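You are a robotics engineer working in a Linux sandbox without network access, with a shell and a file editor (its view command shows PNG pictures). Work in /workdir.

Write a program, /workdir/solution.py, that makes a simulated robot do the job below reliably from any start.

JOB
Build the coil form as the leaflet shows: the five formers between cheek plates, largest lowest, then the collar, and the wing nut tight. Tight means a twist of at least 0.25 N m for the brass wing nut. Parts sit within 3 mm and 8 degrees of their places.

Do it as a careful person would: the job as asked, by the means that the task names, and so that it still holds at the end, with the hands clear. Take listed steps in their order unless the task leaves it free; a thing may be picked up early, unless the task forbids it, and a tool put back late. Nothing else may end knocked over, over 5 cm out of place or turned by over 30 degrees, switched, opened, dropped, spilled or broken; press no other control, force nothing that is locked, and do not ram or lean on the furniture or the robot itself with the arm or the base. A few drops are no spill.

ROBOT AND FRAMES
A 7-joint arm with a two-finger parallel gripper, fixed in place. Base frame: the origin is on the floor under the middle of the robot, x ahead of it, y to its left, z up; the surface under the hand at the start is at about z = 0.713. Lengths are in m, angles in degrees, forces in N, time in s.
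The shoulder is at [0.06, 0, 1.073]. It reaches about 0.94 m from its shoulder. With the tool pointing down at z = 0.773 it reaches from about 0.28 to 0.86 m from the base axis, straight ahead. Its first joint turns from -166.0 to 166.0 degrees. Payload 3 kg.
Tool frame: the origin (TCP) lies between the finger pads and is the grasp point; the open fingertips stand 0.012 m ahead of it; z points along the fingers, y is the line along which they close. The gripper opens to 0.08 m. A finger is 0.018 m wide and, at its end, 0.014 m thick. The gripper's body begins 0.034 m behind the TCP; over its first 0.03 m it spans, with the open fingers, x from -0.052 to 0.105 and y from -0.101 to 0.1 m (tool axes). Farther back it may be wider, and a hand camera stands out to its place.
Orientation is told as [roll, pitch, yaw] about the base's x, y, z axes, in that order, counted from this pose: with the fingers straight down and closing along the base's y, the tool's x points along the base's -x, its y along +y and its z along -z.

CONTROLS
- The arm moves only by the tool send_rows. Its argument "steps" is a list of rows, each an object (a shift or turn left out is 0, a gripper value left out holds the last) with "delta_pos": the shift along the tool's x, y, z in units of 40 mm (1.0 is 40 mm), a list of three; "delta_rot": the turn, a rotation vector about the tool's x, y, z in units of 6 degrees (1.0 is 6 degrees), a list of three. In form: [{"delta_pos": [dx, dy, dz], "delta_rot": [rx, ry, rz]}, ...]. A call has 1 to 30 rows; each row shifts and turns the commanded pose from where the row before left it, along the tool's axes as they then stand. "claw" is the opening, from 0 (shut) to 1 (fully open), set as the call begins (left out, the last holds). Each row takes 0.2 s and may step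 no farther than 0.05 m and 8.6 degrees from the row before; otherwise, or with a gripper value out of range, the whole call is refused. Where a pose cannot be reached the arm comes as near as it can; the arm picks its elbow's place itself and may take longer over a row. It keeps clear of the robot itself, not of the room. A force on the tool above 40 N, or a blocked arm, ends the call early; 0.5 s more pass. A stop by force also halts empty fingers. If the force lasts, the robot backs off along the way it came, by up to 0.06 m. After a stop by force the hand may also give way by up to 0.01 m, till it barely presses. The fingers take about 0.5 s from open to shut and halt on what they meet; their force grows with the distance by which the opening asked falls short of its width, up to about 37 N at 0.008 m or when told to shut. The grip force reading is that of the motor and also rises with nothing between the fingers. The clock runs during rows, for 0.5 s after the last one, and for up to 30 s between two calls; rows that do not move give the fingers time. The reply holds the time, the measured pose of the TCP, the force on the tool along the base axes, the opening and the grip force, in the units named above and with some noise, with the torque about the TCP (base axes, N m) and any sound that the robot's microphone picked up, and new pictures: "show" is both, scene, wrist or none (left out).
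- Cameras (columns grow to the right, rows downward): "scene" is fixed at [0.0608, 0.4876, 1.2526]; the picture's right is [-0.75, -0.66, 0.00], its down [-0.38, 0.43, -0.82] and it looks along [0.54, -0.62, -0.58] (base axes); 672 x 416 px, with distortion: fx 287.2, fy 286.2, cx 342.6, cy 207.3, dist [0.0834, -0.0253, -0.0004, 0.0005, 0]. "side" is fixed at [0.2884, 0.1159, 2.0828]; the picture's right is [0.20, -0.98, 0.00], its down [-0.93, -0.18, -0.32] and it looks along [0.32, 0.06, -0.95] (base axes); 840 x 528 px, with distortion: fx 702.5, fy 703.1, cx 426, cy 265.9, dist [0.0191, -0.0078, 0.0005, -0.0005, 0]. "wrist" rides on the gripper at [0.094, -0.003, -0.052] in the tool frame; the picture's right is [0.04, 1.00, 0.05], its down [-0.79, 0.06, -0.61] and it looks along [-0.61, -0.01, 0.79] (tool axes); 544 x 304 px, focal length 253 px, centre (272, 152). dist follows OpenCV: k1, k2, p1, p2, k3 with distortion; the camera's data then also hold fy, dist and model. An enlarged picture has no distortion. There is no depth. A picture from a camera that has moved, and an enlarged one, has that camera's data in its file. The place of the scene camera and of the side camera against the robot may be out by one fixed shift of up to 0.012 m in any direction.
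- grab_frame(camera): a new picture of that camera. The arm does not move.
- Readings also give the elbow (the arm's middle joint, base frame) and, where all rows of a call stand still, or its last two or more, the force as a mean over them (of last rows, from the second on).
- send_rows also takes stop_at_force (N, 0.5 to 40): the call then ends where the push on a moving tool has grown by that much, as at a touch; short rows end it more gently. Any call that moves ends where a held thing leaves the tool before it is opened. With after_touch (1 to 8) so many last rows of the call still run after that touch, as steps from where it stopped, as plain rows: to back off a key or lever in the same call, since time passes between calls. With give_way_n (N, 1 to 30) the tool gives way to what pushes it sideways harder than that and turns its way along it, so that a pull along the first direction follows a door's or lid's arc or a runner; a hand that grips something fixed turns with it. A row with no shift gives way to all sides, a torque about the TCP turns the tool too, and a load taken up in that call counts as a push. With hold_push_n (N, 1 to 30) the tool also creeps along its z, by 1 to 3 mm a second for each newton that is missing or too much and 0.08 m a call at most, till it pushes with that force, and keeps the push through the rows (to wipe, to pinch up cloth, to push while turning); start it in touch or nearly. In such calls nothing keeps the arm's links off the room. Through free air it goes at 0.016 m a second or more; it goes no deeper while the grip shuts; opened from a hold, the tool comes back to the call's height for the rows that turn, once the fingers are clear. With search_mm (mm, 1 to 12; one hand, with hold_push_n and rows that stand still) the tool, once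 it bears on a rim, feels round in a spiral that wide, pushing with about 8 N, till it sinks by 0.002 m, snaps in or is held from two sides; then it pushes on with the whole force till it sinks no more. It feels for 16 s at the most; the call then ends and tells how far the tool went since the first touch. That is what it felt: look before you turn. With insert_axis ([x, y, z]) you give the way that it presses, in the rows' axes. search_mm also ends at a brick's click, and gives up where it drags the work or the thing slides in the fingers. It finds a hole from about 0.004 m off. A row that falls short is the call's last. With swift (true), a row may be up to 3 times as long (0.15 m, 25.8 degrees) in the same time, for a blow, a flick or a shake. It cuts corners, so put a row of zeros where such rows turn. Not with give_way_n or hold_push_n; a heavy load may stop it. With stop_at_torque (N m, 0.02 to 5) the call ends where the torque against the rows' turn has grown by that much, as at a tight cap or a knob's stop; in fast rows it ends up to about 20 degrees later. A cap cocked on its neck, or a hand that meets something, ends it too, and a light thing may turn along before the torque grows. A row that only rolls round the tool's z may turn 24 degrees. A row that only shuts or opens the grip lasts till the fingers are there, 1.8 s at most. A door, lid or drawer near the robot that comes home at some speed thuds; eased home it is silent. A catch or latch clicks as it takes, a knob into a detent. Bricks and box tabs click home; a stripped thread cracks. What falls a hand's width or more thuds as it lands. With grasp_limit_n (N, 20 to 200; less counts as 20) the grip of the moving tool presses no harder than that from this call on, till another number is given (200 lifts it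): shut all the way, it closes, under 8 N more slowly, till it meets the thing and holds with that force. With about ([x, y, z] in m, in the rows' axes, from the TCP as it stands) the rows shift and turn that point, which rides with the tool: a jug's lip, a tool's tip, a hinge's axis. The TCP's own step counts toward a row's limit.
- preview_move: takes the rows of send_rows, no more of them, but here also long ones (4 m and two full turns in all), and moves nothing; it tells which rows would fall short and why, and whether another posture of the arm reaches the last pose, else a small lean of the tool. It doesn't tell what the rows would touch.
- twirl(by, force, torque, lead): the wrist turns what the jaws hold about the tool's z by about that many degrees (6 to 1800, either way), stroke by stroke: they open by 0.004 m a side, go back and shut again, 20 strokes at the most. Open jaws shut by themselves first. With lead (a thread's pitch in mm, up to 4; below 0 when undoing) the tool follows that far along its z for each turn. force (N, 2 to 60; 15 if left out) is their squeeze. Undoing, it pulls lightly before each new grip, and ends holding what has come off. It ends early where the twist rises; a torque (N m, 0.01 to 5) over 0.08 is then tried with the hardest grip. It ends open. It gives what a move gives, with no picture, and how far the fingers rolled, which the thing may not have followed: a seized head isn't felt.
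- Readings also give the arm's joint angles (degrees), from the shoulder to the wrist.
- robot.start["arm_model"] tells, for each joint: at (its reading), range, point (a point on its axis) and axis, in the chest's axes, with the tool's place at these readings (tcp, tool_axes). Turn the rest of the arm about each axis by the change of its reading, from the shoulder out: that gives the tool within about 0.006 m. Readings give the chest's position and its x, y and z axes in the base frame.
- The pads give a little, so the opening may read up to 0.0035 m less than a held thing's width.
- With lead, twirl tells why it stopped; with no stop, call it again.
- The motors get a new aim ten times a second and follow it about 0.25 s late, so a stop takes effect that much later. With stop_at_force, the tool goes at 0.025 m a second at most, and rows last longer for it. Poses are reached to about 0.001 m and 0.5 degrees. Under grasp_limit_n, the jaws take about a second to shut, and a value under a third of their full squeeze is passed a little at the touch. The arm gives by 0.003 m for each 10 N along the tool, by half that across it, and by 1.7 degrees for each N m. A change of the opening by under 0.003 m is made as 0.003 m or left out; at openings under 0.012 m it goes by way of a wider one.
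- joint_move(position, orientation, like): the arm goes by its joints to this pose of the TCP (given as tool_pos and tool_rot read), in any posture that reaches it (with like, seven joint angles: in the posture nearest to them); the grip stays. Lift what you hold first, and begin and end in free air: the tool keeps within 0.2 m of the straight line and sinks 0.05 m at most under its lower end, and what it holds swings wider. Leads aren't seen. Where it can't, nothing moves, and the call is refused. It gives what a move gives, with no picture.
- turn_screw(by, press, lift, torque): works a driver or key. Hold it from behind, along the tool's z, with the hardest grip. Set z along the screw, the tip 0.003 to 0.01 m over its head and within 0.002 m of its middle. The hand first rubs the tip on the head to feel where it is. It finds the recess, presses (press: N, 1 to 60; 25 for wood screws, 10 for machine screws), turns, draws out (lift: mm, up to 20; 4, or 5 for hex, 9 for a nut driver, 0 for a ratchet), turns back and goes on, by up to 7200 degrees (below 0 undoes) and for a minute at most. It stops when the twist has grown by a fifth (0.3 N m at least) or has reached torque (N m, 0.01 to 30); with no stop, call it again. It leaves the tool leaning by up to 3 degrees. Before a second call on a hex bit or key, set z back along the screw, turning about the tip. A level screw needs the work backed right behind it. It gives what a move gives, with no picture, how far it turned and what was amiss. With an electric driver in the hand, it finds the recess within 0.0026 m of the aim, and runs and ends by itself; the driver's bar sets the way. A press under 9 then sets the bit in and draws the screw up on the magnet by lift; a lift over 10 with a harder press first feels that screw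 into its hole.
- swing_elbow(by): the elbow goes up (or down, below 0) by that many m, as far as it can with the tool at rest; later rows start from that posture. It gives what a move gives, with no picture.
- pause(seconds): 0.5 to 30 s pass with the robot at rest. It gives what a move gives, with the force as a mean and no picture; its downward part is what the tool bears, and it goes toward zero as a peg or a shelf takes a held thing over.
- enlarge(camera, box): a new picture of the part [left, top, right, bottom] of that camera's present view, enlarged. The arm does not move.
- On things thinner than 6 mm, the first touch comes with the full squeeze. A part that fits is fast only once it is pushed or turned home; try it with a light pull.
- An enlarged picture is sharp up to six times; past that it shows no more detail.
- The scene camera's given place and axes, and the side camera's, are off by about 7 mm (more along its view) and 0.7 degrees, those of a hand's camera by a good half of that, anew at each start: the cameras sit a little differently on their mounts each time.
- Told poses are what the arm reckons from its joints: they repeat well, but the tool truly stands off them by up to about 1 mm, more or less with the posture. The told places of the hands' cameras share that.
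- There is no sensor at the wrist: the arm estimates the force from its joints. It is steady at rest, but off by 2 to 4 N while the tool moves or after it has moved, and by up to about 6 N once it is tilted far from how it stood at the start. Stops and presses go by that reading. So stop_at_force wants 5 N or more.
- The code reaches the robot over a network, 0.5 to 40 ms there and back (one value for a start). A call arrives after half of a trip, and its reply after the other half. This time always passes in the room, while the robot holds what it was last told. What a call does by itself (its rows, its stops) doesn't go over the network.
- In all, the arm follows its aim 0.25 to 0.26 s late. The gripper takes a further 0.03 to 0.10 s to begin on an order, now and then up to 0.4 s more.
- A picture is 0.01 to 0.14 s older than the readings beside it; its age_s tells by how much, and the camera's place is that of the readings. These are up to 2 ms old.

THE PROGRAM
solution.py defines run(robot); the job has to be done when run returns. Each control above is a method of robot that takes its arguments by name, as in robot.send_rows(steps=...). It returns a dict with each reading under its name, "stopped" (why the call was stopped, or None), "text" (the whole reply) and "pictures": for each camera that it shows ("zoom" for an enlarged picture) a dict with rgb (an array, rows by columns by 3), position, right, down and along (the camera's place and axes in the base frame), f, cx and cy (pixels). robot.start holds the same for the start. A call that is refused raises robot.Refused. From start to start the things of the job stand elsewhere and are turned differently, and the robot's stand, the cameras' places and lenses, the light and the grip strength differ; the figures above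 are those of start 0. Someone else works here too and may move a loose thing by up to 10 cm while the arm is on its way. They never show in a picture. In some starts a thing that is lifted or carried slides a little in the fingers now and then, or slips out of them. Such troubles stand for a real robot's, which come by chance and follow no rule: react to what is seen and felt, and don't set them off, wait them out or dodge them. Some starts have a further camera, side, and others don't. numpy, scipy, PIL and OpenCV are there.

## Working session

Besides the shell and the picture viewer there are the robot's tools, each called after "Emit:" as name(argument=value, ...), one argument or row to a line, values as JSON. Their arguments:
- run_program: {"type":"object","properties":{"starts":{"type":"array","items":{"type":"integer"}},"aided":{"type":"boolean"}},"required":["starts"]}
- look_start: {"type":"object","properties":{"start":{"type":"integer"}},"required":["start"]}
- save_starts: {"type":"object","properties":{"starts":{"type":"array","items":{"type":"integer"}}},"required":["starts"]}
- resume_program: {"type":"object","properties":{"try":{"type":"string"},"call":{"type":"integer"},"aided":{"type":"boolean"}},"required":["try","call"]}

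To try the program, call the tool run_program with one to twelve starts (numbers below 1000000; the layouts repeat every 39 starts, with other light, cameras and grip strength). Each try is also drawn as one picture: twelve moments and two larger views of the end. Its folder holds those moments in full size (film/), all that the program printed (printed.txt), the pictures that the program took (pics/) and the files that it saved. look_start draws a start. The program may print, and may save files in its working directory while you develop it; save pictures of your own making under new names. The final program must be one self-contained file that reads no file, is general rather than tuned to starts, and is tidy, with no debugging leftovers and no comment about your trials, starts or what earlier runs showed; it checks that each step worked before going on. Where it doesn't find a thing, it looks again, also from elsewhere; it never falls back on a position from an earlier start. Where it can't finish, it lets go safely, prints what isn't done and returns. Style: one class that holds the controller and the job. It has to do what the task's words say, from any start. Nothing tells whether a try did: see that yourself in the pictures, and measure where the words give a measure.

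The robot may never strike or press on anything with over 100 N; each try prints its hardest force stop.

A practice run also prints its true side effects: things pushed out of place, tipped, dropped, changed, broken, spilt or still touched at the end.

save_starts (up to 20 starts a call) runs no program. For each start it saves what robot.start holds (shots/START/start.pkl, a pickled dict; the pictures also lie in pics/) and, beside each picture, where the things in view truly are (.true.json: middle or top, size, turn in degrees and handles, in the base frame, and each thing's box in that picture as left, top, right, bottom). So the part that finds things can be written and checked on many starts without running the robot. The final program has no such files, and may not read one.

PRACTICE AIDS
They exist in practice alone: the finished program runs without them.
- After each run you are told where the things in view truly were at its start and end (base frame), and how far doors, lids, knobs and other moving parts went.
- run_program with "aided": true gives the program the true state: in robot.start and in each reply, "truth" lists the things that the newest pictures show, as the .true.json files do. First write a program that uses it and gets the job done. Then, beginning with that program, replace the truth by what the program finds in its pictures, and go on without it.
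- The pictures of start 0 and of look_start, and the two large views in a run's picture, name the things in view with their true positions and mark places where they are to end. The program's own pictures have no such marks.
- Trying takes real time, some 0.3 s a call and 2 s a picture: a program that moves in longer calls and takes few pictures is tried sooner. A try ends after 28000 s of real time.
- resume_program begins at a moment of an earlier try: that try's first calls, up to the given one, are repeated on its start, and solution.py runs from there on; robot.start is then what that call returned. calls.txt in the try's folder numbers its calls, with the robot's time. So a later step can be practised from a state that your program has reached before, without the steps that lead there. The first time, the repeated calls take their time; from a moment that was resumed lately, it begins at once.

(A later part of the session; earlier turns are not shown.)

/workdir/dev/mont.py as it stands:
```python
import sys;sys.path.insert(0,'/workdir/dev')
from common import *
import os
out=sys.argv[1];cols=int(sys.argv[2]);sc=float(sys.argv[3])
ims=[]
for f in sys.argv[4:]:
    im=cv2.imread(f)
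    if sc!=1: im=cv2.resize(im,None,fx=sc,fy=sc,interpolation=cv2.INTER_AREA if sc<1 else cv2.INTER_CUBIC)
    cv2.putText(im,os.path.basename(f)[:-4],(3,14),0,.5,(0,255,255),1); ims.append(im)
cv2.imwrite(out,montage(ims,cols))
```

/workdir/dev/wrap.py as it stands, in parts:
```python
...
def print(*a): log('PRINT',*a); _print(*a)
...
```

View /workdir/runs/077_start660199/film.png

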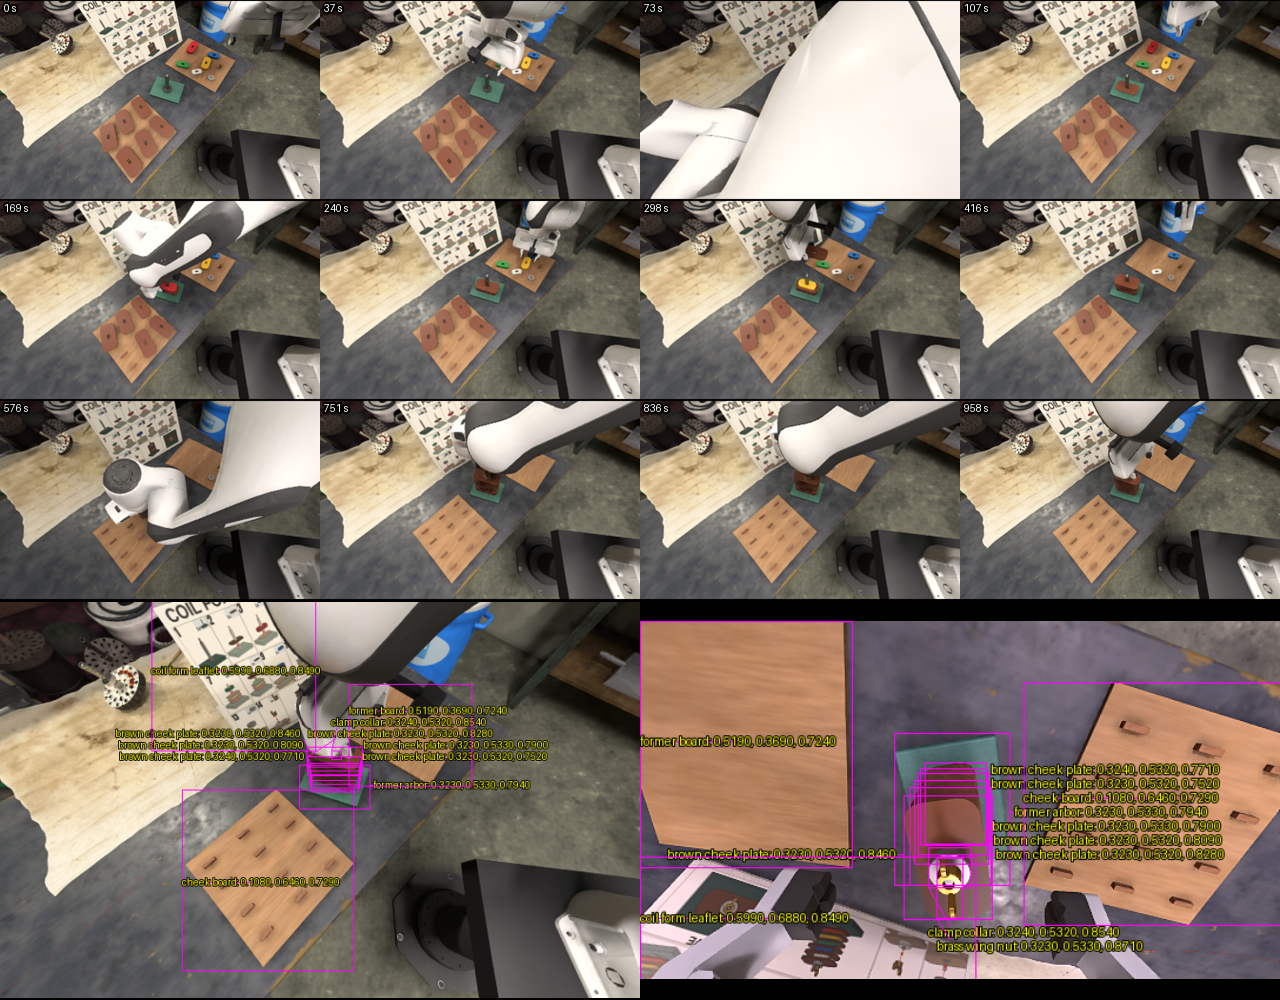

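```bash
cd /workdir && P=runs/077_start660199/pics; python dev/mont.py /tmp/m.png 3 0.7 $P/404_zoom.png $P/409_zoom.png $P/425_zoom.png $P/442_zoom.png $P/477_zoom.png $P/497_zoom.png; md5sum solution.py
```

```text
40e5e026d172b58ba60220bb60676092  solution.py
```

View /tmp/m.png

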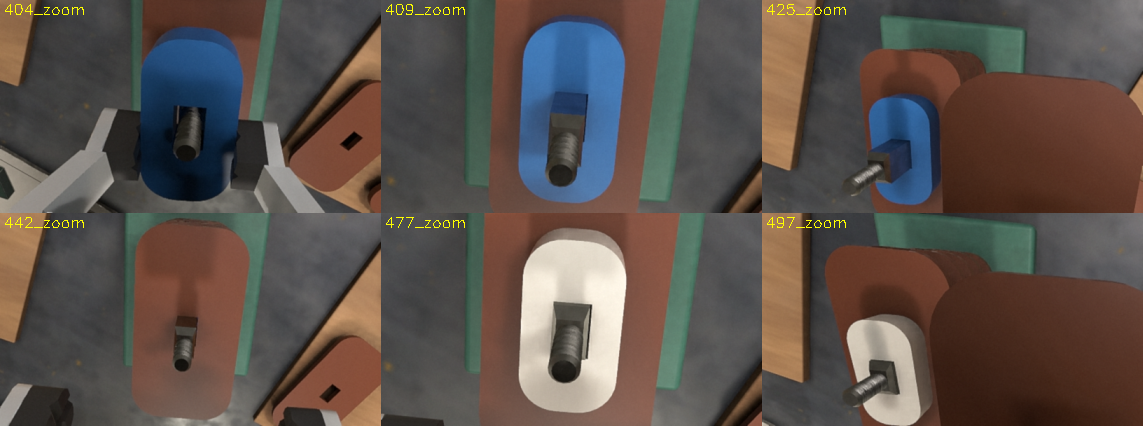

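Emit:
run_program(
  starts=[306947,781353,946916,410456,129659,732909,287154,651925,696464,132169,376610,741614],
)

```text
start 306947: the program ran to its end; ended at 887 s after 596 calls; force stops 0; side effects: none; picture: runs/078_start306947/film.png
truly, at the start (base frame, m): former arbor middle [0.541, 0.424, 0.78], turned -146.0 degrees; brown cheek plate middle [0.244, 0.613, 0.723], turned -37.0 degrees; red coil former middle [0.643, 0.165, 0.72], turned 122.0 degrees; brown cheek plate middle [0.291, 0.538, 0.723], turned -35.0 degrees; yellow coil former middle [0.763, 0.224, 0.72], turned -160.0 degrees; brown cheek plate middle [0.351, 0.472, 0.723], turned -62.0 degrees; green coil former middle [0.699, 0.3, 0.72], turned -40.0 degrees; brown cheek plate middle [0.345, 0.694, 0.723], turned 116.0 degrees; blue coil former middle [0.725, 0.149, 0.72], turned 163.0 degrees; brown cheek plate middle [0.405, 0.619, 0.723], turned 141.0 degrees; white coil former middle [0.602, 0.216, 0.72], turned 155.0 degrees; brown cheek plate middle [0.459, 0.556, 0.723], turned 128.0 degrees; clamp collar middle [0.563, 0.154, 0.718], turned -80.0 degrees; brass wing nut middle [0.642, 0.088, 0.724], turned -145.0 degrees; cheek board middle [0.348, 0.581, 0.712], turned -52.0 degrees
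truly, at the end (base frame, m): former arbor middle [0.541, 0.424, 0.78], turned -146.0 degrees; brown cheek plate middle [0.541, 0.424, 0.756], turned 33.0 degrees; red coil former middle [0.541, 0.424, 0.747], turned -147.0 degrees; brown cheek plate middle [0.54, 0.424, 0.795], turned 34.0 degrees; yellow coil former middle [0.54, 0.424, 0.766], turned -147.0 degrees; brown cheek plate middle [0.541, 0.424, 0.776], turned 33.0 degrees; green coil former middle [0.54, 0.424, 0.785], turned 33.0 degrees; brown cheek plate middle [0.54, 0.424, 0.737], turned 33.0 degrees; blue coil former middle [0.541, 0.424, 0.805], turned 33.0 degrees; brown cheek plate middle [0.541, 0.424, 0.814], turned -147.0 degrees; white coil former middle [0.541, 0.424, 0.824], turned -147.0 degrees; brown cheek plate middle [0.541, 0.424, 0.833], turned -147.0 degrees; clamp collar middle [0.541, 0.424, 0.842], turned -18.0 degrees; brass wing nut middle [0.541, 0.424, 0.858], turned -11.0 degrees; cheek board middle [0.348, 0.581, 0.712], turned -52.0 degrees; former board middle [0.683, 0.207, 0.708], turned -38.0 degrees
The coil form is built and the wing nut is tight.

start 781353: the program ran to its end; ended at 966 s after 685 calls; force stops 0; side effects: none; picture: runs/078_start781353/film.png
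truly, at the start (base frame, m): former arbor middle [0.307, 0.467, 0.777], turned -171.0 degrees; brown cheek plate middle [0.018, 0.6, 0.725], turned 157.0 degrees; red coil former middle [0.473, 0.263, 0.721], turned -4.0 degrees; brown cheek plate middle [0.097, 0.575, 0.725], turned 161.0 degrees; yellow coil former middle [0.581, 0.322, 0.721], turned -111.0 degrees; brown cheek plate middle [0.181, 0.55, 0.725], turned 157.0 degrees; green coil former middle [0.502, 0.382, 0.721], turned 17.0 degrees; brown cheek plate middle [0.066, 0.726, 0.725], turned -38.0 degrees; blue coil former middle [0.539, 0.208, 0.721], turned -153.0 degrees; brown cheek plate middle [0.14, 0.697, 0.725], turned -39.0 degrees; white coil former middle [0.401, 0.266, 0.721], turned -156.0 degrees; brown cheek plate middle [0.222, 0.682, 0.725], turned -19.0 degrees; clamp collar middle [0.373, 0.23, 0.719], turned -62.0 degrees; brass wing nut middle [0.453, 0.158, 0.724], turned 109.0 degrees; former board middle [0.492, 0.285, 0.71], turned -36.0 degrees; coil form leaflet middle [0.564, 0.697, 0.833], turned -42.0 degrees
truly, at the end (base frame, m): former arbor middle [0.355, 0.494, 0.777], turned -160.0 degrees; brown cheek plate middle [0.355, 0.494, 0.737], turned -161.0 degrees; red coil former middle [0.355, 0.494, 0.746], turned 20.0 degrees; brown cheek plate middle [0.355, 0.494, 0.773], turned -160.0 degrees; yellow coil former middle [0.355, 0.494, 0.764], turned 20.0 degrees; brown cheek plate middle [0.355, 0.494, 0.755], turned -160.0 degrees; green coil former middle [0.355, 0.494, 0.782], turned 19.0 degrees; brown cheek plate middle [0.355, 0.494, 0.791], turned -160.0 degrees; blue coil former middle [0.355, 0.494, 0.8], turned 20.0 degrees; brown cheek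 plate middle [0.355, 0.494, 0.809], turned -160.0 degrees; white coil former middle [0.355, 0.494, 0.818], turned -160.0 degrees; brown cheek plate middle [0.355, 0.494, 0.827], turned -161.0 degrees; clamp collar middle [0.355, 0.494, 0.834], turned -13.0 degrees; brass wing nut middle [0.355, 0.494, 0.85], turned -81.0 degrees; former board middle [0.492, 0.285, 0.71], turned -36.0 degrees; coil form leaflet middle [0.564, 0.697, 0.833], turned -42.0 degrees
Trying again: the arbor moved while it was being measured.
The coil form is built and the wing nut is tight.

start 946916: the program ran to its end; ended at 960 s after 644 calls; force stops 0; side effects: none; picture: runs/078_start946916/film.png
truly, at the start (base frame, m): former arbor middle [0.512, 0.505, 0.775], turned 31.0 degrees; brown cheek plate middle [0.227, 0.664, 0.726], turned 138.0 degrees; red coil former middle [0.669, 0.269, 0.721], turned 108.0 degrees; brown cheek plate middle [0.281, 0.603, 0.726], turned -33.0 degrees; yellow coil former middle [0.799, 0.301, 0.721], turned 51.0 degrees; brown cheek plate middle [0.347, 0.539, 0.726], turned 139.0 degrees; green coil former middle [0.693, 0.402, 0.721], turned -72.0 degrees; brown cheek plate middle [0.327, 0.765, 0.726], turned -62.0 degrees; blue coil former middle [0.688, 0.194, 0.721], turned -174.0 degrees; brown cheek plate middle [0.383, 0.709, 0.726], turned 132.0 degrees; white coil former middle [0.634, 0.318, 0.721], turned 100.0 degrees; brown cheek plate middle [0.447, 0.649, 0.726], turned 118.0 degrees; clamp collar middle [0.582, 0.258, 0.72], turned -5.0 degrees; brass wing nut middle [0.621, 0.224, 0.725], turned 100.0 degrees
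truly, at the end (base frame, m): former arbor middle [0.512, 0.505, 0.775], turned 31.0 degrees; brown cheek plate middle [0.512, 0.505, 0.788], turned -148.0 degrees; red coil former middle [0.512, 0.505, 0.745], turned -149.0 degrees; brown cheek plate middle [0.512, 0.505, 0.771], turned 31.0 degrees; yellow coil former middle [0.512, 0.505, 0.762], turned 31.0 degrees; brown cheek plate middle [0.512, 0.505, 0.753], turned -149.0 degrees; green coil former middle [0.512, 0.505, 0.78], turned -149.0 degrees; brown cheek plate middle [0.512, 0.505, 0.736], turned -149.0 degrees; blue coil former middle [0.512, 0.505, 0.797], turned 31.0 degrees; brown cheek plate middle [0.512, 0.505, 0.806], turned 31.0 degrees; white coil former middle [0.512, 0.505, 0.815], turned -149.0 degrees; brown cheek plate middle [0.512, 0.505, 0.824], turned 31.0 degrees; clamp collar middle [0.512, 0.505, 0.831], turned 86.0 degrees; brass wing nut middle [0.512, 0.505, 0.846], turned -78.0 degrees; cheek board middle [0.334, 0.654, 0.715], turned -44.0 degrees; former board middle [0.692, 0.289, 0.71], turned -55.0 degrees
Trying again: the cheek plate slipped.
The coil form is built and the wing nut is tight.

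start 410456: the program ran to its end; ended at 948 s after 634 calls; force stops 0; side effects: none; picture: runs/078_start410456/film.png
truly, at the start (base frame, m): former arbor middle [0.344, 0.478, 0.787], turned 107.0 degrees; brown cheek plate middle [-0.024, 0.712, 0.737], turned -19.0 degrees; red coil former middle [0.653, 0.363, 0.733], turned 10.0 degrees; brown cheek plate middle [0.04, 0.652, 0.737], turned 142.0 degrees; yellow coil former middle [0.535, 0.352, 0.733], turned -80.0 degrees; brown cheek plate middle [0.103, 0.592, 0.737], turned -78.0 degrees; green coil former middle [0.594, 0.48, 0.733], turned 138.0 degrees; brown cheek plate middle [0.073, 0.818, 0.737], turned 156.0 degrees; blue coil former middle [0.556, 0.291, 0.733], turned -158.0 degrees; brown cheek plate middle [0.14, 0.751, 0.737], turned -69.0 degrees; white coil former middle [0.495, 0.416, 0.733], turned -150.0 degrees; brown cheek plate middle [0.203, 0.686, 0.737], turned 144.0 degrees; clamp collar middle [0.425, 0.334, 0.732], turned 55.0 degrees; brass wing nut middle [0.479, 0.264, 0.737], turned -90.0 degrees; former board middle [0.551, 0.372, 0.722], turned -56.0 degrees
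truly, at the end (base frame, m): former arbor middle [0.344, 0.478, 0.787], turned 107.0 degrees; brown cheek plate middle [0.344, 0.479, 0.817], turned 107.0 degrees; red coil former middle [0.344, 0.479, 0.756], turned 107.0 degrees; brown cheek plate middle [0.344, 0.479, 0.783], turned 107.0 degrees; yellow coil former middle [0.344, 0.479, 0.774], turned 107.0 degrees; brown cheek plate middle [0.344, 0.479, 0.765], turned -73.0 degrees; green coil former middle [0.344, 0.479, 0.791], turned -73.0 degrees; brown cheek plate middle [0.344, 0.479, 0.8], turned -73.0 degrees; blue coil former middle [0.344, 0.479, 0.809], turned -73.0 degrees; brown cheek plate middle [0.344, 0.479, 0.748], turned 107.0 degrees; white coil former middle [0.344, 0.479, 0.826], turned -73.0 degrees; brown cheek plate middle [0.344, 0.479, 0.835], turned -73.0 degrees; clamp collar middle [0.344, 0.479, 0.842], turned 71.0 degrees; brass wing nut middle [0.344, 0.478, 0.858], turned -117.0 degrees; former board middle [0.551, 0.372, 0.722], turned -56.0 degrees; coil form leaflet middle [0.603, 0.732, 0.85], turned -45.0 degrees
The coil form is built and the wing nut is tight.

start 129659: the program ran to its end; ended at 995 s after 657 calls; force stops 0; side effects: none; picture: runs/078_start129659/film.png
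truly, at the start (base frame, m): former arbor middle [0.533, 0.577, 0.777], turned -118.0 degrees; brown cheek plate middle [0.205, 0.723, 0.722], turned 135.0 degrees; red coil former middle [0.763, 0.353, 0.718], turned 112.0 degrees; brown cheek plate middle [0.254, 0.655, 0.722], turned -49.0 degrees; yellow coil former middle [0.653, 0.355, 0.718], turned -148.0 degrees; brown cheek plate middle [0.312, 0.589, 0.722], turned 98.0 degrees; green coil former middle [0.691, 0.455, 0.718], turned 128.0 degrees; brown cheek plate middle [0.318, 0.808, 0.722], turned 121.0 degrees; blue coil former middle [0.685, 0.273, 0.718], turned 149.0 degrees; brown cheek plate middle [0.374, 0.744, 0.722], turned -47.0 degrees; white coil former middle [0.575, 0.391, 0.718], turned -34.0 degrees; brown cheek plate middle [0.422, 0.683, 0.722], turned 125.0 degrees; clamp collar middle [0.525, 0.317, 0.717], turned -115.0 degrees; brass wing nut middle [0.609, 0.243, 0.722], turned 161.0 degrees; former board middle [0.662, 0.349, 0.706], turned -53.0 degrees; cheek board middle [0.313, 0.7, 0.711], turned -51.0 degrees
truly, at the end (base frame, m): former arbor middle [0.533, 0.577, 0.777], turned -118.0 degrees; brown cheek plate middle [0.533, 0.577, 0.772], turned -119.0 degrees; red coil former middle [0.533, 0.577, 0.744], turned 62.0 degrees; brown cheek plate middle [0.534, 0.577, 0.753], turned 62.0 degrees; yellow coil former middle [0.534, 0.577, 0.763], turned 61.0 degrees; brown cheek plate middle [0.533, 0.577, 0.734], turned -118.0 degrees; green coil former middle [0.533, 0.577, 0.782], turned 61.0 degrees; brown cheek plate middle [0.533, 0.577, 0.829], turned 60.0 degrees; blue coil former middle [0.533, 0.577, 0.801], turned 61.0 degrees; brown cheek plate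 middle [0.533, 0.577, 0.791], turned 61.0 degrees; white coil former middle [0.533, 0.577, 0.82], turned -119.0 degrees; brown cheek plate middle [0.533, 0.577, 0.81], turned 61.0 degrees; clamp collar middle [0.533, 0.577, 0.837], turned 5.0 degrees; brass wing nut middle [0.533, 0.577, 0.854], turned -151.0 degrees; cheek board middle [0.314, 0.693, 0.711], turned -51.0 degrees; former board middle [0.662, 0.349, 0.706], turned -53.0 degrees
Trying again: the green former slipped.
The coil form is built and the wing nut is tight.

start 732909: the program ran to its end; ended at 845 s after 596 calls; force stops 0; side effects: none; picture: runs/078_start732909/film.png
truly, at the start (base frame, m): former arbor middle [0.352, 0.421, 0.776], turned -23.0 degrees; brown cheek plate middle [-0.003, 0.62, 0.728], turned -42.0 degrees; red coil former middle [0.496, 0.24, 0.722], turned -12.0 degrees; brown cheek plate middle [0.055, 0.55, 0.728], turned 120.0 degrees; yellow coil former middle [0.618, 0.299, 0.722], turned -47.0 degrees; brown cheek plate middle [0.107, 0.486, 0.728], turned 141.0 degrees; green coil former middle [0.519, 0.378, 0.722], turned 127.0 degrees; brown cheek plate middle [0.111, 0.713, 0.728], turned -56.0 degrees; blue coil former middle [0.546, 0.189, 0.722], turned 167.0 degrees; brown cheek plate middle [0.169, 0.644, 0.728], turned -26.0 degrees; white coil former middle [0.439, 0.289, 0.722], turned -41.0 degrees; brown cheek plate middle [0.224, 0.577, 0.728], turned -19.0 degrees; clamp collar middle [0.399, 0.228, 0.72], turned -75.0 degrees; brass wing nut middle [0.444, 0.189, 0.725], turned 175.0 degrees; former board middle [0.515, 0.278, 0.711], turned -44.0 degrees
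truly, at the end (base frame, m): former arbor middle [0.352, 0.421, 0.776], turned -23.0 degrees; brown cheek plate middle [0.352, 0.421, 0.737], turned -23.0 degrees; red coil former middle [0.352, 0.42, 0.745], turned -22.0 degrees; brown cheek plate middle [0.352, 0.421, 0.772], turned -23.0 degrees; yellow coil former middle [0.352, 0.421, 0.763], turned -23.0 degrees; brown cheek plate middle [0.352, 0.421, 0.789], turned 157.0 degrees; green coil former middle [0.352, 0.421, 0.781], turned 157.0 degrees; brown cheek plate middle [0.352, 0.421, 0.754], turned 157.0 degrees; blue coil former middle [0.352, 0.421, 0.798], turned 157.0 degrees; brown cheek plate middle [0.352, 0.42, 0.825], turned 157.0 degrees; white coil former middle [0.352, 0.42, 0.816], turned -23.0 degrees; brown cheek plate middle [0.352, 0.42, 0.807], turned -23.0 degrees; clamp collar middle [0.352, 0.42, 0.832], turned -69.0 degrees; brass wing nut middle [0.352, 0.421, 0.848], turned 19.0 degrees; former board middle [0.515, 0.278, 0.711], turned -44.0 degrees; cheek board middle [0.112, 0.6, 0.716], turned -51.0 degrees
The coil form is built and the wing nut is tight.

start 287154: the program ran to its end; ended at 1171 s after 814 calls; force stops 0; side effects: none; picture: runs/078_start287154/film.png
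truly, at the start (base frame, m): former arbor middle [0.397, 0.538, 0.789], turned -19.0 degrees; brown cheek plate middle [0.055, 0.717, 0.737], turned 128.0 degrees; red coil former middle [0.56, 0.319, 0.733], turned 122.0 degrees; brown cheek plate middle [0.109, 0.644, 0.737], turned 136.0 degrees; yellow coil former middle [0.675, 0.374, 0.733], turned 27.0 degrees; brown cheek plate middle [0.168, 0.58, 0.737], turned 105.0 degrees; green coil former middle [0.563, 0.454, 0.733], turned 157.0 degrees; brown cheek plate middle [0.16, 0.807, 0.737], turned -47.0 degrees; blue coil former middle [0.619, 0.261, 0.733], turned 38.0 degrees; brown cheek plate middle [0.209, 0.735, 0.737], turned 141.0 degrees; white coil former middle [0.515, 0.359, 0.733], turned 78.0 degrees; brown cheek plate middle [0.267, 0.67, 0.737], turned 123.0 degrees; clamp collar middle [0.488, 0.268, 0.732], turned 12.0 degrees; brass wing nut middle [0.549, 0.241, 0.737], turned 111.0 degrees; former board middle [0.583, 0.344, 0.722], turned -30.0 degrees
truly, at the end (base frame, m): former arbor middle [0.397, 0.538, 0.789], turned -19.0 degrees; brown cheek plate middle [0.397, 0.539, 0.785], turned -19.0 degrees; red coil former middle [0.397, 0.538, 0.758], turned 161.0 degrees; brown cheek plate middle [0.397, 0.539, 0.821], turned -20.0 degrees; yellow coil former middle [0.397, 0.539, 0.776], turned 160.0 degrees; brown cheek plate middle [0.397, 0.538, 0.749], turned -19.0 degrees; green coil former middle [0.397, 0.538, 0.794], turned 161.0 degrees; brown cheek plate middle [0.397, 0.538, 0.767], turned 161.0 degrees; blue coil former middle [0.397, 0.539, 0.812], turned 161.0 degrees; brown cheek plate middle [0.397, 0.539, 0.839], turned -20.0 degrees; white coil former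 middle [0.397, 0.539, 0.83], turned 160.0 degrees; brown cheek plate middle [0.397, 0.539, 0.803], turned -19.0 degrees; clamp collar middle [0.397, 0.539, 0.847], turned 52.0 degrees; brass wing nut middle [0.397, 0.538, 0.862], turned 106.0 degrees; former board middle [0.583, 0.344, 0.722], turned -30.0 degrees; coil form leaflet middle [0.645, 0.711, 0.844], turned -44.0 degrees
Trying again: the cheek plate slipped.
Trying again: the cheek plate slipped.
Trying again: the cheek plate slipped.
Trying again: the cheek plate slipped.
Trying again: the cheek plate slipped.
Trying again: the cheek plate slipped.
The coil form is built and the wing nut is tight.

start 651925: the program ran to its end; ended at 1051 s after 715 calls; force stops 0; side effects: none; picture: runs/078_start651925/film.png
truly, at the start (base frame, m): former arbor middle [0.397, 0.508, 0.794], turned -88.0 degrees; brown cheek plate middle [0.067, 0.677, 0.741], turned 157.0 degrees; red coil former middle [0.709, 0.398, 0.736], turned 158.0 degrees; brown cheek plate middle [0.149, 0.648, 0.741], turned 176.0 degrees; yellow coil former middle [0.617, 0.358, 0.736], turned -58.0 degrees; brown cheek plate middle [0.223, 0.617, 0.741], turned -9.0 degrees; green coil former middle [0.624, 0.459, 0.736], turned 163.0 degrees; brown cheek plate middle [0.128, 0.809, 0.741], turned 156.0 degrees; blue coil former middle [0.632, 0.292, 0.736], turned -56.0 degrees; brown cheek plate middle [0.205, 0.781, 0.741], turned -43.0 degrees; white coil former middle [0.535, 0.363, 0.736], turned -74.0 degrees; brown cheek plate middle [0.278, 0.747, 0.741], turned 149.0 degrees; clamp collar middle [0.478, 0.305, 0.734], turned -113.0 degrees; brass wing nut middle [0.568, 0.276, 0.74], turned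 102.0 degrees
truly, at the end (base frame, m): former arbor middle [0.397, 0.508, 0.794], turned -88.0 degrees; brown cheek plate middle [0.397, 0.508, 0.79], turned 92.0 degrees; red coil former middle [0.397, 0.508, 0.761], turned -88.0 degrees; brown cheek plate middle [0.397, 0.508, 0.809], turned 92.0 degrees; yellow coil former middle [0.397, 0.508, 0.78], turned -88.0 degrees; brown cheek plate middle [0.397, 0.508, 0.752], turned -88.0 degrees; green coil former middle [0.397, 0.508, 0.799], turned -88.0 degrees; brown cheek plate middle [0.397, 0.508, 0.846], turned -89.0 degrees; blue coil former middle [0.397, 0.508, 0.818], turned -88.0 degrees; brown cheek plate middle [0.397, 0.508, 0.827], turned 92.0 degrees; white coil former middle [0.397, 0.508, 0.837], turned -89.0 degrees; brown cheek plate middle [0.397, 0.509, 0.771], turned -88.0 degrees; clamp collar middle [0.397, 0.508, 0.854], turned -83.0 degrees; brass wing nut middle [0.397, 0.508, 0.871], turned -91.0 degrees; former board middle [0.614, 0.365, 0.724], turned -40.0 degrees; coil form leaflet middle [0.693, 0.732, 0.851], turned -40.0 degrees
Trying again: the cheek plate slipped.
Trying again: the wing nut slipped.
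The coil form is built and the wing nut is tight.

start 696464: the program ran to its end; ended at 1018 s after 716 calls; force stops 0; side effects: none; picture: runs/078_start696464/film.png
truly, at the start (base frame, m): former arbor middle [0.352, 0.358, 0.782], turned -48.0 degrees; brown cheek plate middle [0.084, 0.595, 0.731], turned -41.0 degrees; red coil former middle [0.673, 0.196, 0.727], turned 174.0 degrees; brown cheek plate middle [0.154, 0.532, 0.731], turned -74.0 degrees; yellow coil former middle [0.5, 0.193, 0.727], turned 130.0 degrees; brown cheek plate middle [0.215, 0.475, 0.731], turned 137.0 degrees; green coil former middle [0.572, 0.301, 0.727], turned 133.0 degrees; brown cheek plate middle [0.184, 0.693, 0.731], turned -37.0 degrees; blue coil former middle [0.535, 0.133, 0.727], turned 40.0 degrees; brown cheek plate middle [0.243, 0.632, 0.731], turned 139.0 degrees; white coil former middle [0.498, 0.262, 0.727], turned -29.0 degrees; brown cheek plate middle [0.305, 0.574, 0.731], turned -72.0 degrees; clamp collar middle [0.403, 0.226, 0.726], turned 154.0 degrees; brass wing nut middle [0.468, 0.126, 0.731], turned -95.0 degrees; former board middle [0.545, 0.209, 0.716], turned -63.0 degrees
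truly, at the end (base frame, m): former arbor middle [0.352, 0.357, 0.782], turned -48.0 degrees; brown cheek plate middle [0.352, 0.357, 0.76], turned -48.0 degrees; red coil former middle [0.352, 0.357, 0.751], turned -50.0 degrees; brown cheek plate middle [0.353, 0.358, 0.742], turned 132.0 degrees; yellow coil former middle [0.353, 0.357, 0.769], turned 131.0 degrees; brown cheek plate middle [0.352, 0.357, 0.832], turned -48.0 degrees; green coil former middle [0.352, 0.357, 0.787], turned 132.0 degrees; brown cheek plate middle [0.353, 0.357, 0.778], turned 132.0 degrees; blue coil former middle [0.353, 0.357, 0.805], turned 130.0 degrees; brown cheek plate middle [0.353, 0.357, 0.814], turned -48.0 degrees; white coil former middle [0.353, 0.357, 0.823], turned -48.0 degrees; brown cheek plate middle [0.352, 0.357, 0.796], turned 130.0 degrees; clamp collar middle [0.352, 0.357, 0.84], turned -165.0 degrees; brass wing nut middle [0.352, 0.357, 0.855], turned 140.0 degrees; former board middle [0.545, 0.209, 0.716], turned -63.0 degrees; cheek board middle [0.198, 0.587, 0.72], turned -43.0 degrees
Trying again: the red former slipped.
Trying again: the cheek plate slipped.
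Trying again: the cheek plate did not go over the post.
The coil form is built and the wing nut is tight.

start 132169: the program ran to its end; ended at 954 s after 661 calls; force stops 0; side effects: none; picture: runs/078_start132169/film.png
truly, at the start (base frame, m): former arbor middle [0.315, 0.531, 0.778], turned 173.0 degrees; brown cheek plate middle [-0.031, 0.688, 0.729], turned 130.0 degrees; red coil former middle [0.578, 0.372, 0.725], turned 5.0 degrees; brown cheek plate middle [0.037, 0.616, 0.729], turned 121.0 degrees; yellow coil former middle [0.482, 0.313, 0.725], turned 45.0 degrees; brown cheek plate middle [0.098, 0.55, 0.729], turned 129.0 degrees; green coil former middle [0.516, 0.443, 0.725], turned -52.0 degrees; brown cheek plate middle [0.075, 0.782, 0.729], turned -51.0 degrees; blue coil former middle [0.506, 0.247, 0.725], turned -79.0 degrees; brown cheek plate middle [0.137, 0.708, 0.729], turned -52.0 degrees; white coil former middle [0.407, 0.362, 0.725], turned 134.0 degrees; brown cheek plate middle [0.192, 0.647, 0.729], turned 152.0 degrees; clamp collar middle [0.344, 0.323, 0.724], turned -145.0 degrees; brass wing nut middle [0.432, 0.226, 0.729], turned -122.0 degrees; former board middle [0.482, 0.342, 0.714], turned -47.0 degrees
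truly, at the end (base frame, m): former arbor middle [0.315, 0.531, 0.778], turned 173.0 degrees; brown cheek plate middle [0.316, 0.531, 0.739], turned -7.0 degrees; red coil former middle [0.316, 0.531, 0.748], turned 173.0 degrees; brown cheek plate middle [0.316, 0.531, 0.757], turned -7.0 degrees; yellow coil former middle [0.316, 0.531, 0.765], turned 174.0 degrees; brown cheek plate middle [0.316, 0.531, 0.809], turned 173.0 degrees; green coil former middle [0.316, 0.531, 0.783], turned -8.0 degrees; brown cheek plate middle [0.315, 0.531, 0.791], turned 173.0 degrees; blue coil former middle [0.316, 0.531, 0.8], turned -7.0 degrees; brown cheek plate middle [0.316, 0.531, 0.774], turned 174.0 degrees; white coil former middle [0.315, 0.531, 0.818], turned 173.0 degrees; brown cheek plate middle [0.316, 0.531, 0.826], turned 173.0 degrees; clamp collar middle [0.316, 0.531, 0.834], turned -122.0 degrees; brass wing nut middle [0.315, 0.531, 0.849], turned -42.0 degrees; former board middle [0.482, 0.342, 0.714], turned -47.0 degrees; coil form leaflet middle [0.605, 0.643, 0.841], turned -49.0 degrees
Trying again: the yellow former slipped.
The coil form is built and the wing nut is tight.

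start 376610: the program ran to its end; ended at 950 s after 643 calls; force stops 0; side effects: none; picture: runs/078_start376610/film.png
truly, at the start (base frame, m): former arbor middle [0.488, 0.456, 0.784], turned 28.0 degrees; brown cheek plate middle [0.098, 0.328, 0.725], turned -13.0 degrees; red coil former middle [0.709, 0.339, 0.722], turned 11.0 degrees; brown cheek plate middle [0.184, 0.326, 0.725], turned 10.0 degrees; yellow coil former middle [0.792, 0.444, 0.722], turned 29.0 degrees; brown cheek plate middle [0.264, 0.326, 0.725], turned 177.0 degrees; green coil former middle [0.666, 0.47, 0.722], turned -164.0 degrees; brown cheek plate middle [0.101, 0.47, 0.725], turned 175.0 degrees; blue coil former middle [0.778, 0.283, 0.722], turned 176.0 degrees; brown cheek plate middle [0.192, 0.463, 0.725], turned 165.0 degrees; white coil former middle [0.638, 0.354, 0.722], turned 128.0 degrees; brown cheek plate middle [0.271, 0.456, 0.725], turned -19.0 degrees; clamp collar middle [0.655, 0.256, 0.721], turned 68.0 degrees; brass wing nut middle [0.717, 0.239, 0.726], turned 98.0 degrees
truly, at the end (base frame, m): former arbor middle [0.488, 0.456, 0.784], turned 28.0 degrees; brown cheek plate middle [0.488, 0.457, 0.82], turned 26.0 degrees; red coil former middle [0.488, 0.456, 0.75], turned -153.0 degrees; brown cheek plate middle [0.488, 0.457, 0.84], turned 25.0 degrees; yellow coil former middle [0.488, 0.456, 0.77], turned -153.0 degrees; brown cheek plate middle [0.488, 0.457, 0.76], turned -152.0 degrees; green coil former middle [0.488, 0.456, 0.79], turned 26.0 degrees; brown cheek plate middle [0.488, 0.456, 0.74], turned -153.0 degrees; blue coil former middle [0.488, 0.456, 0.81], turned 27.0 degrees; brown cheek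 plate middle [0.488, 0.457, 0.8], turned -153.0 degrees; white coil former middle [0.488, 0.457, 0.83], turned -154.0 degrees; brown cheek plate middle [0.488, 0.457, 0.78], turned 28.0 degrees; clamp collar middle [0.488, 0.456, 0.848], turned 152.0 degrees; brass wing nut middle [0.488, 0.456, 0.866], turned -96.0 degrees; coil form leaflet middle [0.581, 0.718, 0.832], turned -8.0 degrees; former board middle [0.714, 0.359, 0.71], turned -13.0 degrees
The coil form is built and the wing nut is tight.

start 741614: the program ran to its end; ended at 930 s after 634 calls; force stops 0; side effects: none; picture: runs/078_start741614/film.png
truly, at the start (base frame, m): former arbor middle [0.446, 0.503, 0.776], turned 38.0 degrees; brown cheek plate middle [0.117, 0.715, 0.722], turned -55.0 degrees; red coil former middle [0.736, 0.346, 0.718], turned -33.0 degrees; brown cheek plate middle [0.167, 0.651, 0.722], turned 118.0 degrees; yellow coil former middle [0.617, 0.349, 0.718], turned 86.0 degrees; brown cheek plate middle [0.214, 0.577, 0.722], turned 123.0 degrees; green coil former middle [0.647, 0.458, 0.718], turned -101.0 degrees; brown cheek plate middle [0.222, 0.784, 0.722], turned -44.0 degrees; blue coil former middle [0.667, 0.234, 0.718], turned -55.0 degrees; brown cheek plate middle [0.268, 0.721, 0.722], turned 133.0 degrees; white coil former middle [0.544, 0.36, 0.718], turned -30.0 degrees; brown cheek plate middle [0.317, 0.648, 0.722], turned -80.0 degrees; clamp collar middle [0.532, 0.281, 0.716], turned 16.0 degrees; brass wing nut middle [0.591, 0.22, 0.722], turned 55.0 degrees; cheek board middle [0.219, 0.684, 0.711], turned -55.0 degrees
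truly, at the end (base frame, m): former arbor middle [0.446, 0.503, 0.776], turned 38.0 degrees; brown cheek plate middle [0.446, 0.503, 0.753], turned -143.0 degrees; red coil former middle [0.446, 0.503, 0.744], turned -142.0 degrees; brown cheek plate middle [0.446, 0.503, 0.734], turned -142.0 degrees; yellow coil former middle [0.446, 0.503, 0.763], turned -143.0 degrees; brown cheek plate middle [0.446, 0.503, 0.772], turned -142.0 degrees; green coil former middle [0.446, 0.503, 0.781], turned -143.0 degrees; brown cheek plate middle [0.446, 0.503, 0.809], turned -143.0 degrees; blue coil former middle [0.446, 0.504, 0.8], turned 37.0 degrees; brown cheek plate middle [0.446, 0.503, 0.828], turned 36.0 degrees; white coil former middle [0.446, 0.503, 0.819], turned 37.0 degrees; brown cheek plate middle [0.446, 0.503, 0.791], turned -143.0 degrees; clamp collar middle [0.446, 0.503, 0.836], turned 81.0 degrees; brass wing nut middle [0.446, 0.503, 0.852], turned -104.0 degrees; former board middle [0.632, 0.342, 0.707], turned -45.0 degrees; coil form leaflet middle [0.737, 0.643, 0.833], turned -40.0 degrees
Trying again: the blue former is not seen where it was.
The coil form is built and the wing nut is tight.
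```

```bash
cd /workdir && md5sum solution.py && wc -l solution.py && python -c "import ast;ast.parse(open('solution.py').read());print('parses')" && grep -nE "open\(|truth|pickle|imwrite|\.save\(|np\.load|^class |^def |^import |^from " solution.py
```

```text
40e5e026d172b58ba60220bb60676092  solution.py
1589 solution.py
parses
7:import collections
8:import functools
9:import itertools
11:import cv2
12:import numpy as np
13:from scipy.optimize import least_squares
14:from scipy.spatial import ConvexHull
15:from scipy.spatial.transform import Rotation
23:def frame(axes=np.eye(3), origin=(0, 0, 0)):
29:def shift(x=0.0, y=0.0, z=0.0):
33:def turn(x=0.0, y=0.0, z=0.0):
38:def inverse(pose):
42:def carry(pose, points):
46:def rotation_vector(pose):
50:def yaw_of(pose):
54:def tilt_of(pose):
58:def spun(pose, degrees):
63:def between(start, goal, share):
69:def upright(pose, z=None):
74:def apart(a, b):
79:def unit(vectors):
85:def outline(length, width, radius, z):
96:def circle(diameter, z):
100:def box(x, y, z):
104:def faces_of(corners):
109:def outside(faces, points):
114:def build_shape(solids, rims, scale, spacing):
143:def hidden(faces, points, eye, margin):
153:def seen_edges(shape, pose, eye, covers=()):
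173:def make_view(picture):
181:def project(view, points):
193:def in_picture(view, pixels, border=3):
198:def sample(view, pixels):
204:def trace(view, shape, pose, reach):
234:def adjust(sightings, values, reaches, prior):
253:def edge_field(image, faintest):
263:def doubled(pieces):
269:def agreement(shape, pose, views):
285:def colour_cast(image):
291:def coloured(image, colour):
298:def inward(shape, points):
303:def match(shape, pose, view, half, yaws, step, count=1):
346:def nudged(pose, values):
351:def fit(shape, pose, views, tilt=0.1, height=8.0, reaches=(3, 1.5, 0.8, 0.5)):
360:def colour_share(shape, pose, view):
369:def locate(shape, pose, views, half, yaws):
386:def locate_leaning(shape, pose, views):
422:def kit_shapes(scale):
449:def hand_shape(opening):
466:def hand_pose(heading, lean=0.0, roll=0.0):
471:def tip_depth(lean):
476:def overlap(tool, others):
483:def gap(one, others):
494:def lowest(shape, pose):
501:def posture(pose, shoulder):
532:class CoilFormBuilder:
1584:def run(robot):
```

Emit:
run_program(
  starts=[845886,738147,482149],
)

```text
start 845886: the program ran to its end; ended at 962 s after 672 calls; force stops 0; side effects: none; picture: runs/079_start845886/film.png
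truly, at the start (base frame, m): former arbor middle [0.496, 0.498, 0.772], turned -161.0 degrees; brown cheek plate middle [0.199, 0.674, 0.723], turned 137.0 degrees; red coil former middle [0.611, 0.261, 0.718], turned 119.0 degrees; brown cheek plate middle [0.259, 0.607, 0.723], turned 163.0 degrees; yellow coil former middle [0.757, 0.275, 0.718], turned -99.0 degrees; brown cheek plate middle [0.318, 0.547, 0.723], turned 126.0 degrees; green coil former middle [0.664, 0.391, 0.718], turned 124.0 degrees; brown cheek plate middle [0.314, 0.775, 0.723], turned -66.0 degrees; blue coil former middle [0.636, 0.211, 0.718], turned 142.0 degrees; brown cheek plate middle [0.37, 0.712, 0.723], turned 133.0 degrees; white coil former middle [0.601, 0.336, 0.718], turned 174.0 degrees; brown cheek plate middle [0.424, 0.64, 0.723], turned 135.0 degrees; clamp collar middle [0.555, 0.286, 0.717], turned 174.0 degrees; brass wing nut middle [0.581, 0.2, 0.72], turned -140.0 degrees; cheek board middle [0.315, 0.66, 0.712], turned -48.0 degrees
truly, at the end (base frame, m): former arbor middle [0.496, 0.498, 0.772], turned -161.0 degrees; brown cheek plate middle [0.496, 0.498, 0.785], turned -161.0 degrees; red coil former middle [0.497, 0.498, 0.741], turned 19.0 degrees; brown cheek plate middle [0.496, 0.498, 0.75], turned -162.0 degrees; yellow coil former middle [0.496, 0.498, 0.759], turned -161.0 degrees; brown cheek plate middle [0.497, 0.498, 0.733], turned -162.0 degrees; green coil former middle [0.497, 0.498, 0.776], turned 19.0 degrees; brown cheek plate middle [0.497, 0.498, 0.768], turned -161.0 degrees; blue coil former middle [0.496, 0.498, 0.794], turned -161.0 degrees; brown cheek plate middle [0.496, 0.498, 0.803], turned 19.0 degrees; white coil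 former middle [0.496, 0.498, 0.811], turned -161.0 degrees; brown cheek plate middle [0.496, 0.498, 0.82], turned -161.0 degrees; clamp collar middle [0.496, 0.498, 0.828], turned -78.0 degrees; brass wing nut middle [0.496, 0.498, 0.843], turned 107.0 degrees; former board middle [0.659, 0.3, 0.707], turned -56.0 degrees; cheek board middle [0.315, 0.66, 0.712], turned -48.0 degrees
Trying again: the wing nut is not seen where it was.
The coil form is built and the wing nut is tight.

start 738147: the program ran to its end; ended at 1100 s after 752 calls; force stops 0; side effects: none; picture: runs/079_start738147/film.png
truly, at the start (base frame, m): former arbor middle [0.507, 0.407, 0.796], turned -92.0 degrees; brown cheek plate middle [0.408, 0.733, 0.738], turned -101.0 degrees; red coil former middle [0.512, 0.137, 0.735], turned -49.0 degrees; brown cheek plate middle [0.384, 0.646, 0.738], turned 104.0 degrees; yellow coil former middle [0.611, 0.061, 0.735], turned 15.0 degrees; brown cheek plate middle [0.375, 0.552, 0.738], turned 87.0 degrees; green coil former middle [0.605, 0.24, 0.735], turned 114.0 degrees; brown cheek plate middle [0.534, 0.706, 0.738], turned -104.0 degrees; blue coil former middle [0.509, 0.026, 0.735], turned 128.0 degrees; brown cheek plate middle [0.517, 0.624, 0.738], turned -94.0 degrees; white coil former middle [0.458, 0.217, 0.735], turned -85.0 degrees; brown cheek plate middle [0.5, 0.529, 0.738], turned -111.0 degrees; clamp collar middle [0.393, 0.173, 0.733], turned 1.0 degrees; brass wing nut middle [0.411, 0.087, 0.739], turned -107.0 degrees
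truly, at the end (base frame, m): former arbor middle [0.507, 0.407, 0.796], turned -92.0 degrees; brown cheek plate middle [0.507, 0.408, 0.83], turned 87.0 degrees; red coil former middle [0.507, 0.407, 0.762], turned -92.0 degrees; brown cheek plate middle [0.507, 0.408, 0.811], turned -92.0 degrees; yellow coil former middle [0.507, 0.408, 0.782], turned 88.0 degrees; brown cheek plate middle [0.507, 0.408, 0.772], turned -92.0 degrees; green coil former middle [0.507, 0.408, 0.801], turned 88.0 degrees; brown cheek plate middle [0.507, 0.407, 0.85], turned -94.0 degrees; blue coil former middle [0.507, 0.407, 0.821], turned 87.0 degrees; brown cheek plate middle [0.507, 0.407, 0.791], turned 88.0 degrees; white coil former middle [0.507, 0.407, 0.84], turned -93.0 degrees; brown cheek plate middle [0.507, 0.408, 0.752], turned 88.0 degrees; clamp collar middle [0.508, 0.408, 0.858], turned 57.0 degrees; brass wing nut middle [0.507, 0.407, 0.875], turned 104.0 degrees; former board middle [0.53, 0.13, 0.723], turned -80.0 degrees; cheek board middle [0.455, 0.632, 0.727], turned -100.0 degrees
Trying again: the cheek plate slipped.
Trying again: the cheek plate did not go over the post.
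The coil form is built and the wing nut is tight.

start 482149: the program ran to its end; ended at 943 s after 682 calls; force stops 0; side effects: none; picture: runs/079_start482149/film.png
truly, at the start (base frame, m): former arbor middle [0.449, 0.472, 0.771], turned 131.0 degrees; brown cheek plate middle [0.11, 0.672, 0.722], turned 162.0 degrees; red coil former middle [0.743, 0.258, 0.718], turned -6.0 degrees; brown cheek plate middle [0.17, 0.608, 0.722], turned 140.0 degrees; yellow coil former middle [0.58, 0.253, 0.718], turned -110.0 degrees; brown cheek plate middle [0.216, 0.546, 0.722], turned -40.0 degrees; green coil former middle [0.622, 0.41, 0.718], turned 137.0 degrees; brown cheek plate middle [0.218, 0.763, 0.722], turned 119.0 degrees; blue coil former middle [0.628, 0.167, 0.718], turned -19.0 degrees; brown cheek plate middle [0.265, 0.695, 0.722], turned 108.0 degrees; white coil former middle [0.527, 0.327, 0.718], turned -45.0 degrees; brown cheek plate middle [0.326, 0.634, 0.722], turned 128.0 degrees; clamp collar middle [0.485, 0.241, 0.716], turned -121.0 degrees; brass wing nut middle [0.566, 0.203, 0.72], turned -26.0 degrees; former board middle [0.618, 0.267, 0.707], turned -47.0 degrees
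truly, at the end (base frame, m): former arbor middle [0.482, 0.529, 0.771], turned 131.0 degrees; brown cheek plate middle [0.482, 0.53, 0.732], turned 130.0 degrees; red coil former middle [0.482, 0.529, 0.741], turned 132.0 degrees; brown cheek plate middle [0.481, 0.529, 0.75], turned 131.0 degrees; yellow coil former middle [0.482, 0.529, 0.759], turned -49.0 degrees; brown cheek plate middle [0.482, 0.529, 0.767], turned -48.0 degrees; green coil former middle [0.482, 0.529, 0.776], turned 132.0 degrees; brown cheek plate middle [0.482, 0.53, 0.785], turned -49.0 degrees; blue coil former middle [0.482, 0.529, 0.793], turned -51.0 degrees; brown cheek plate middle [0.482, 0.53, 0.802], turned -49.0 degrees; white coil former middle [0.482, 0.53, 0.811], turned -49.0 degrees; brown cheek plate middle [0.482, 0.53, 0.82], turned 131.0 degrees; clamp collar middle [0.482, 0.53, 0.827], turned -111.0 degrees; brass wing nut middle [0.482, 0.529, 0.842], turned -166.0 degrees; coil form leaflet middle [0.717, 0.617, 0.826], turned -50.0 degrees; former board middle [0.618, 0.267, 0.707], turned -47.0 degrees
Trying again: the arbor was lost from view while it was being measured.
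The coil form is built and the wing nut is tight.
```

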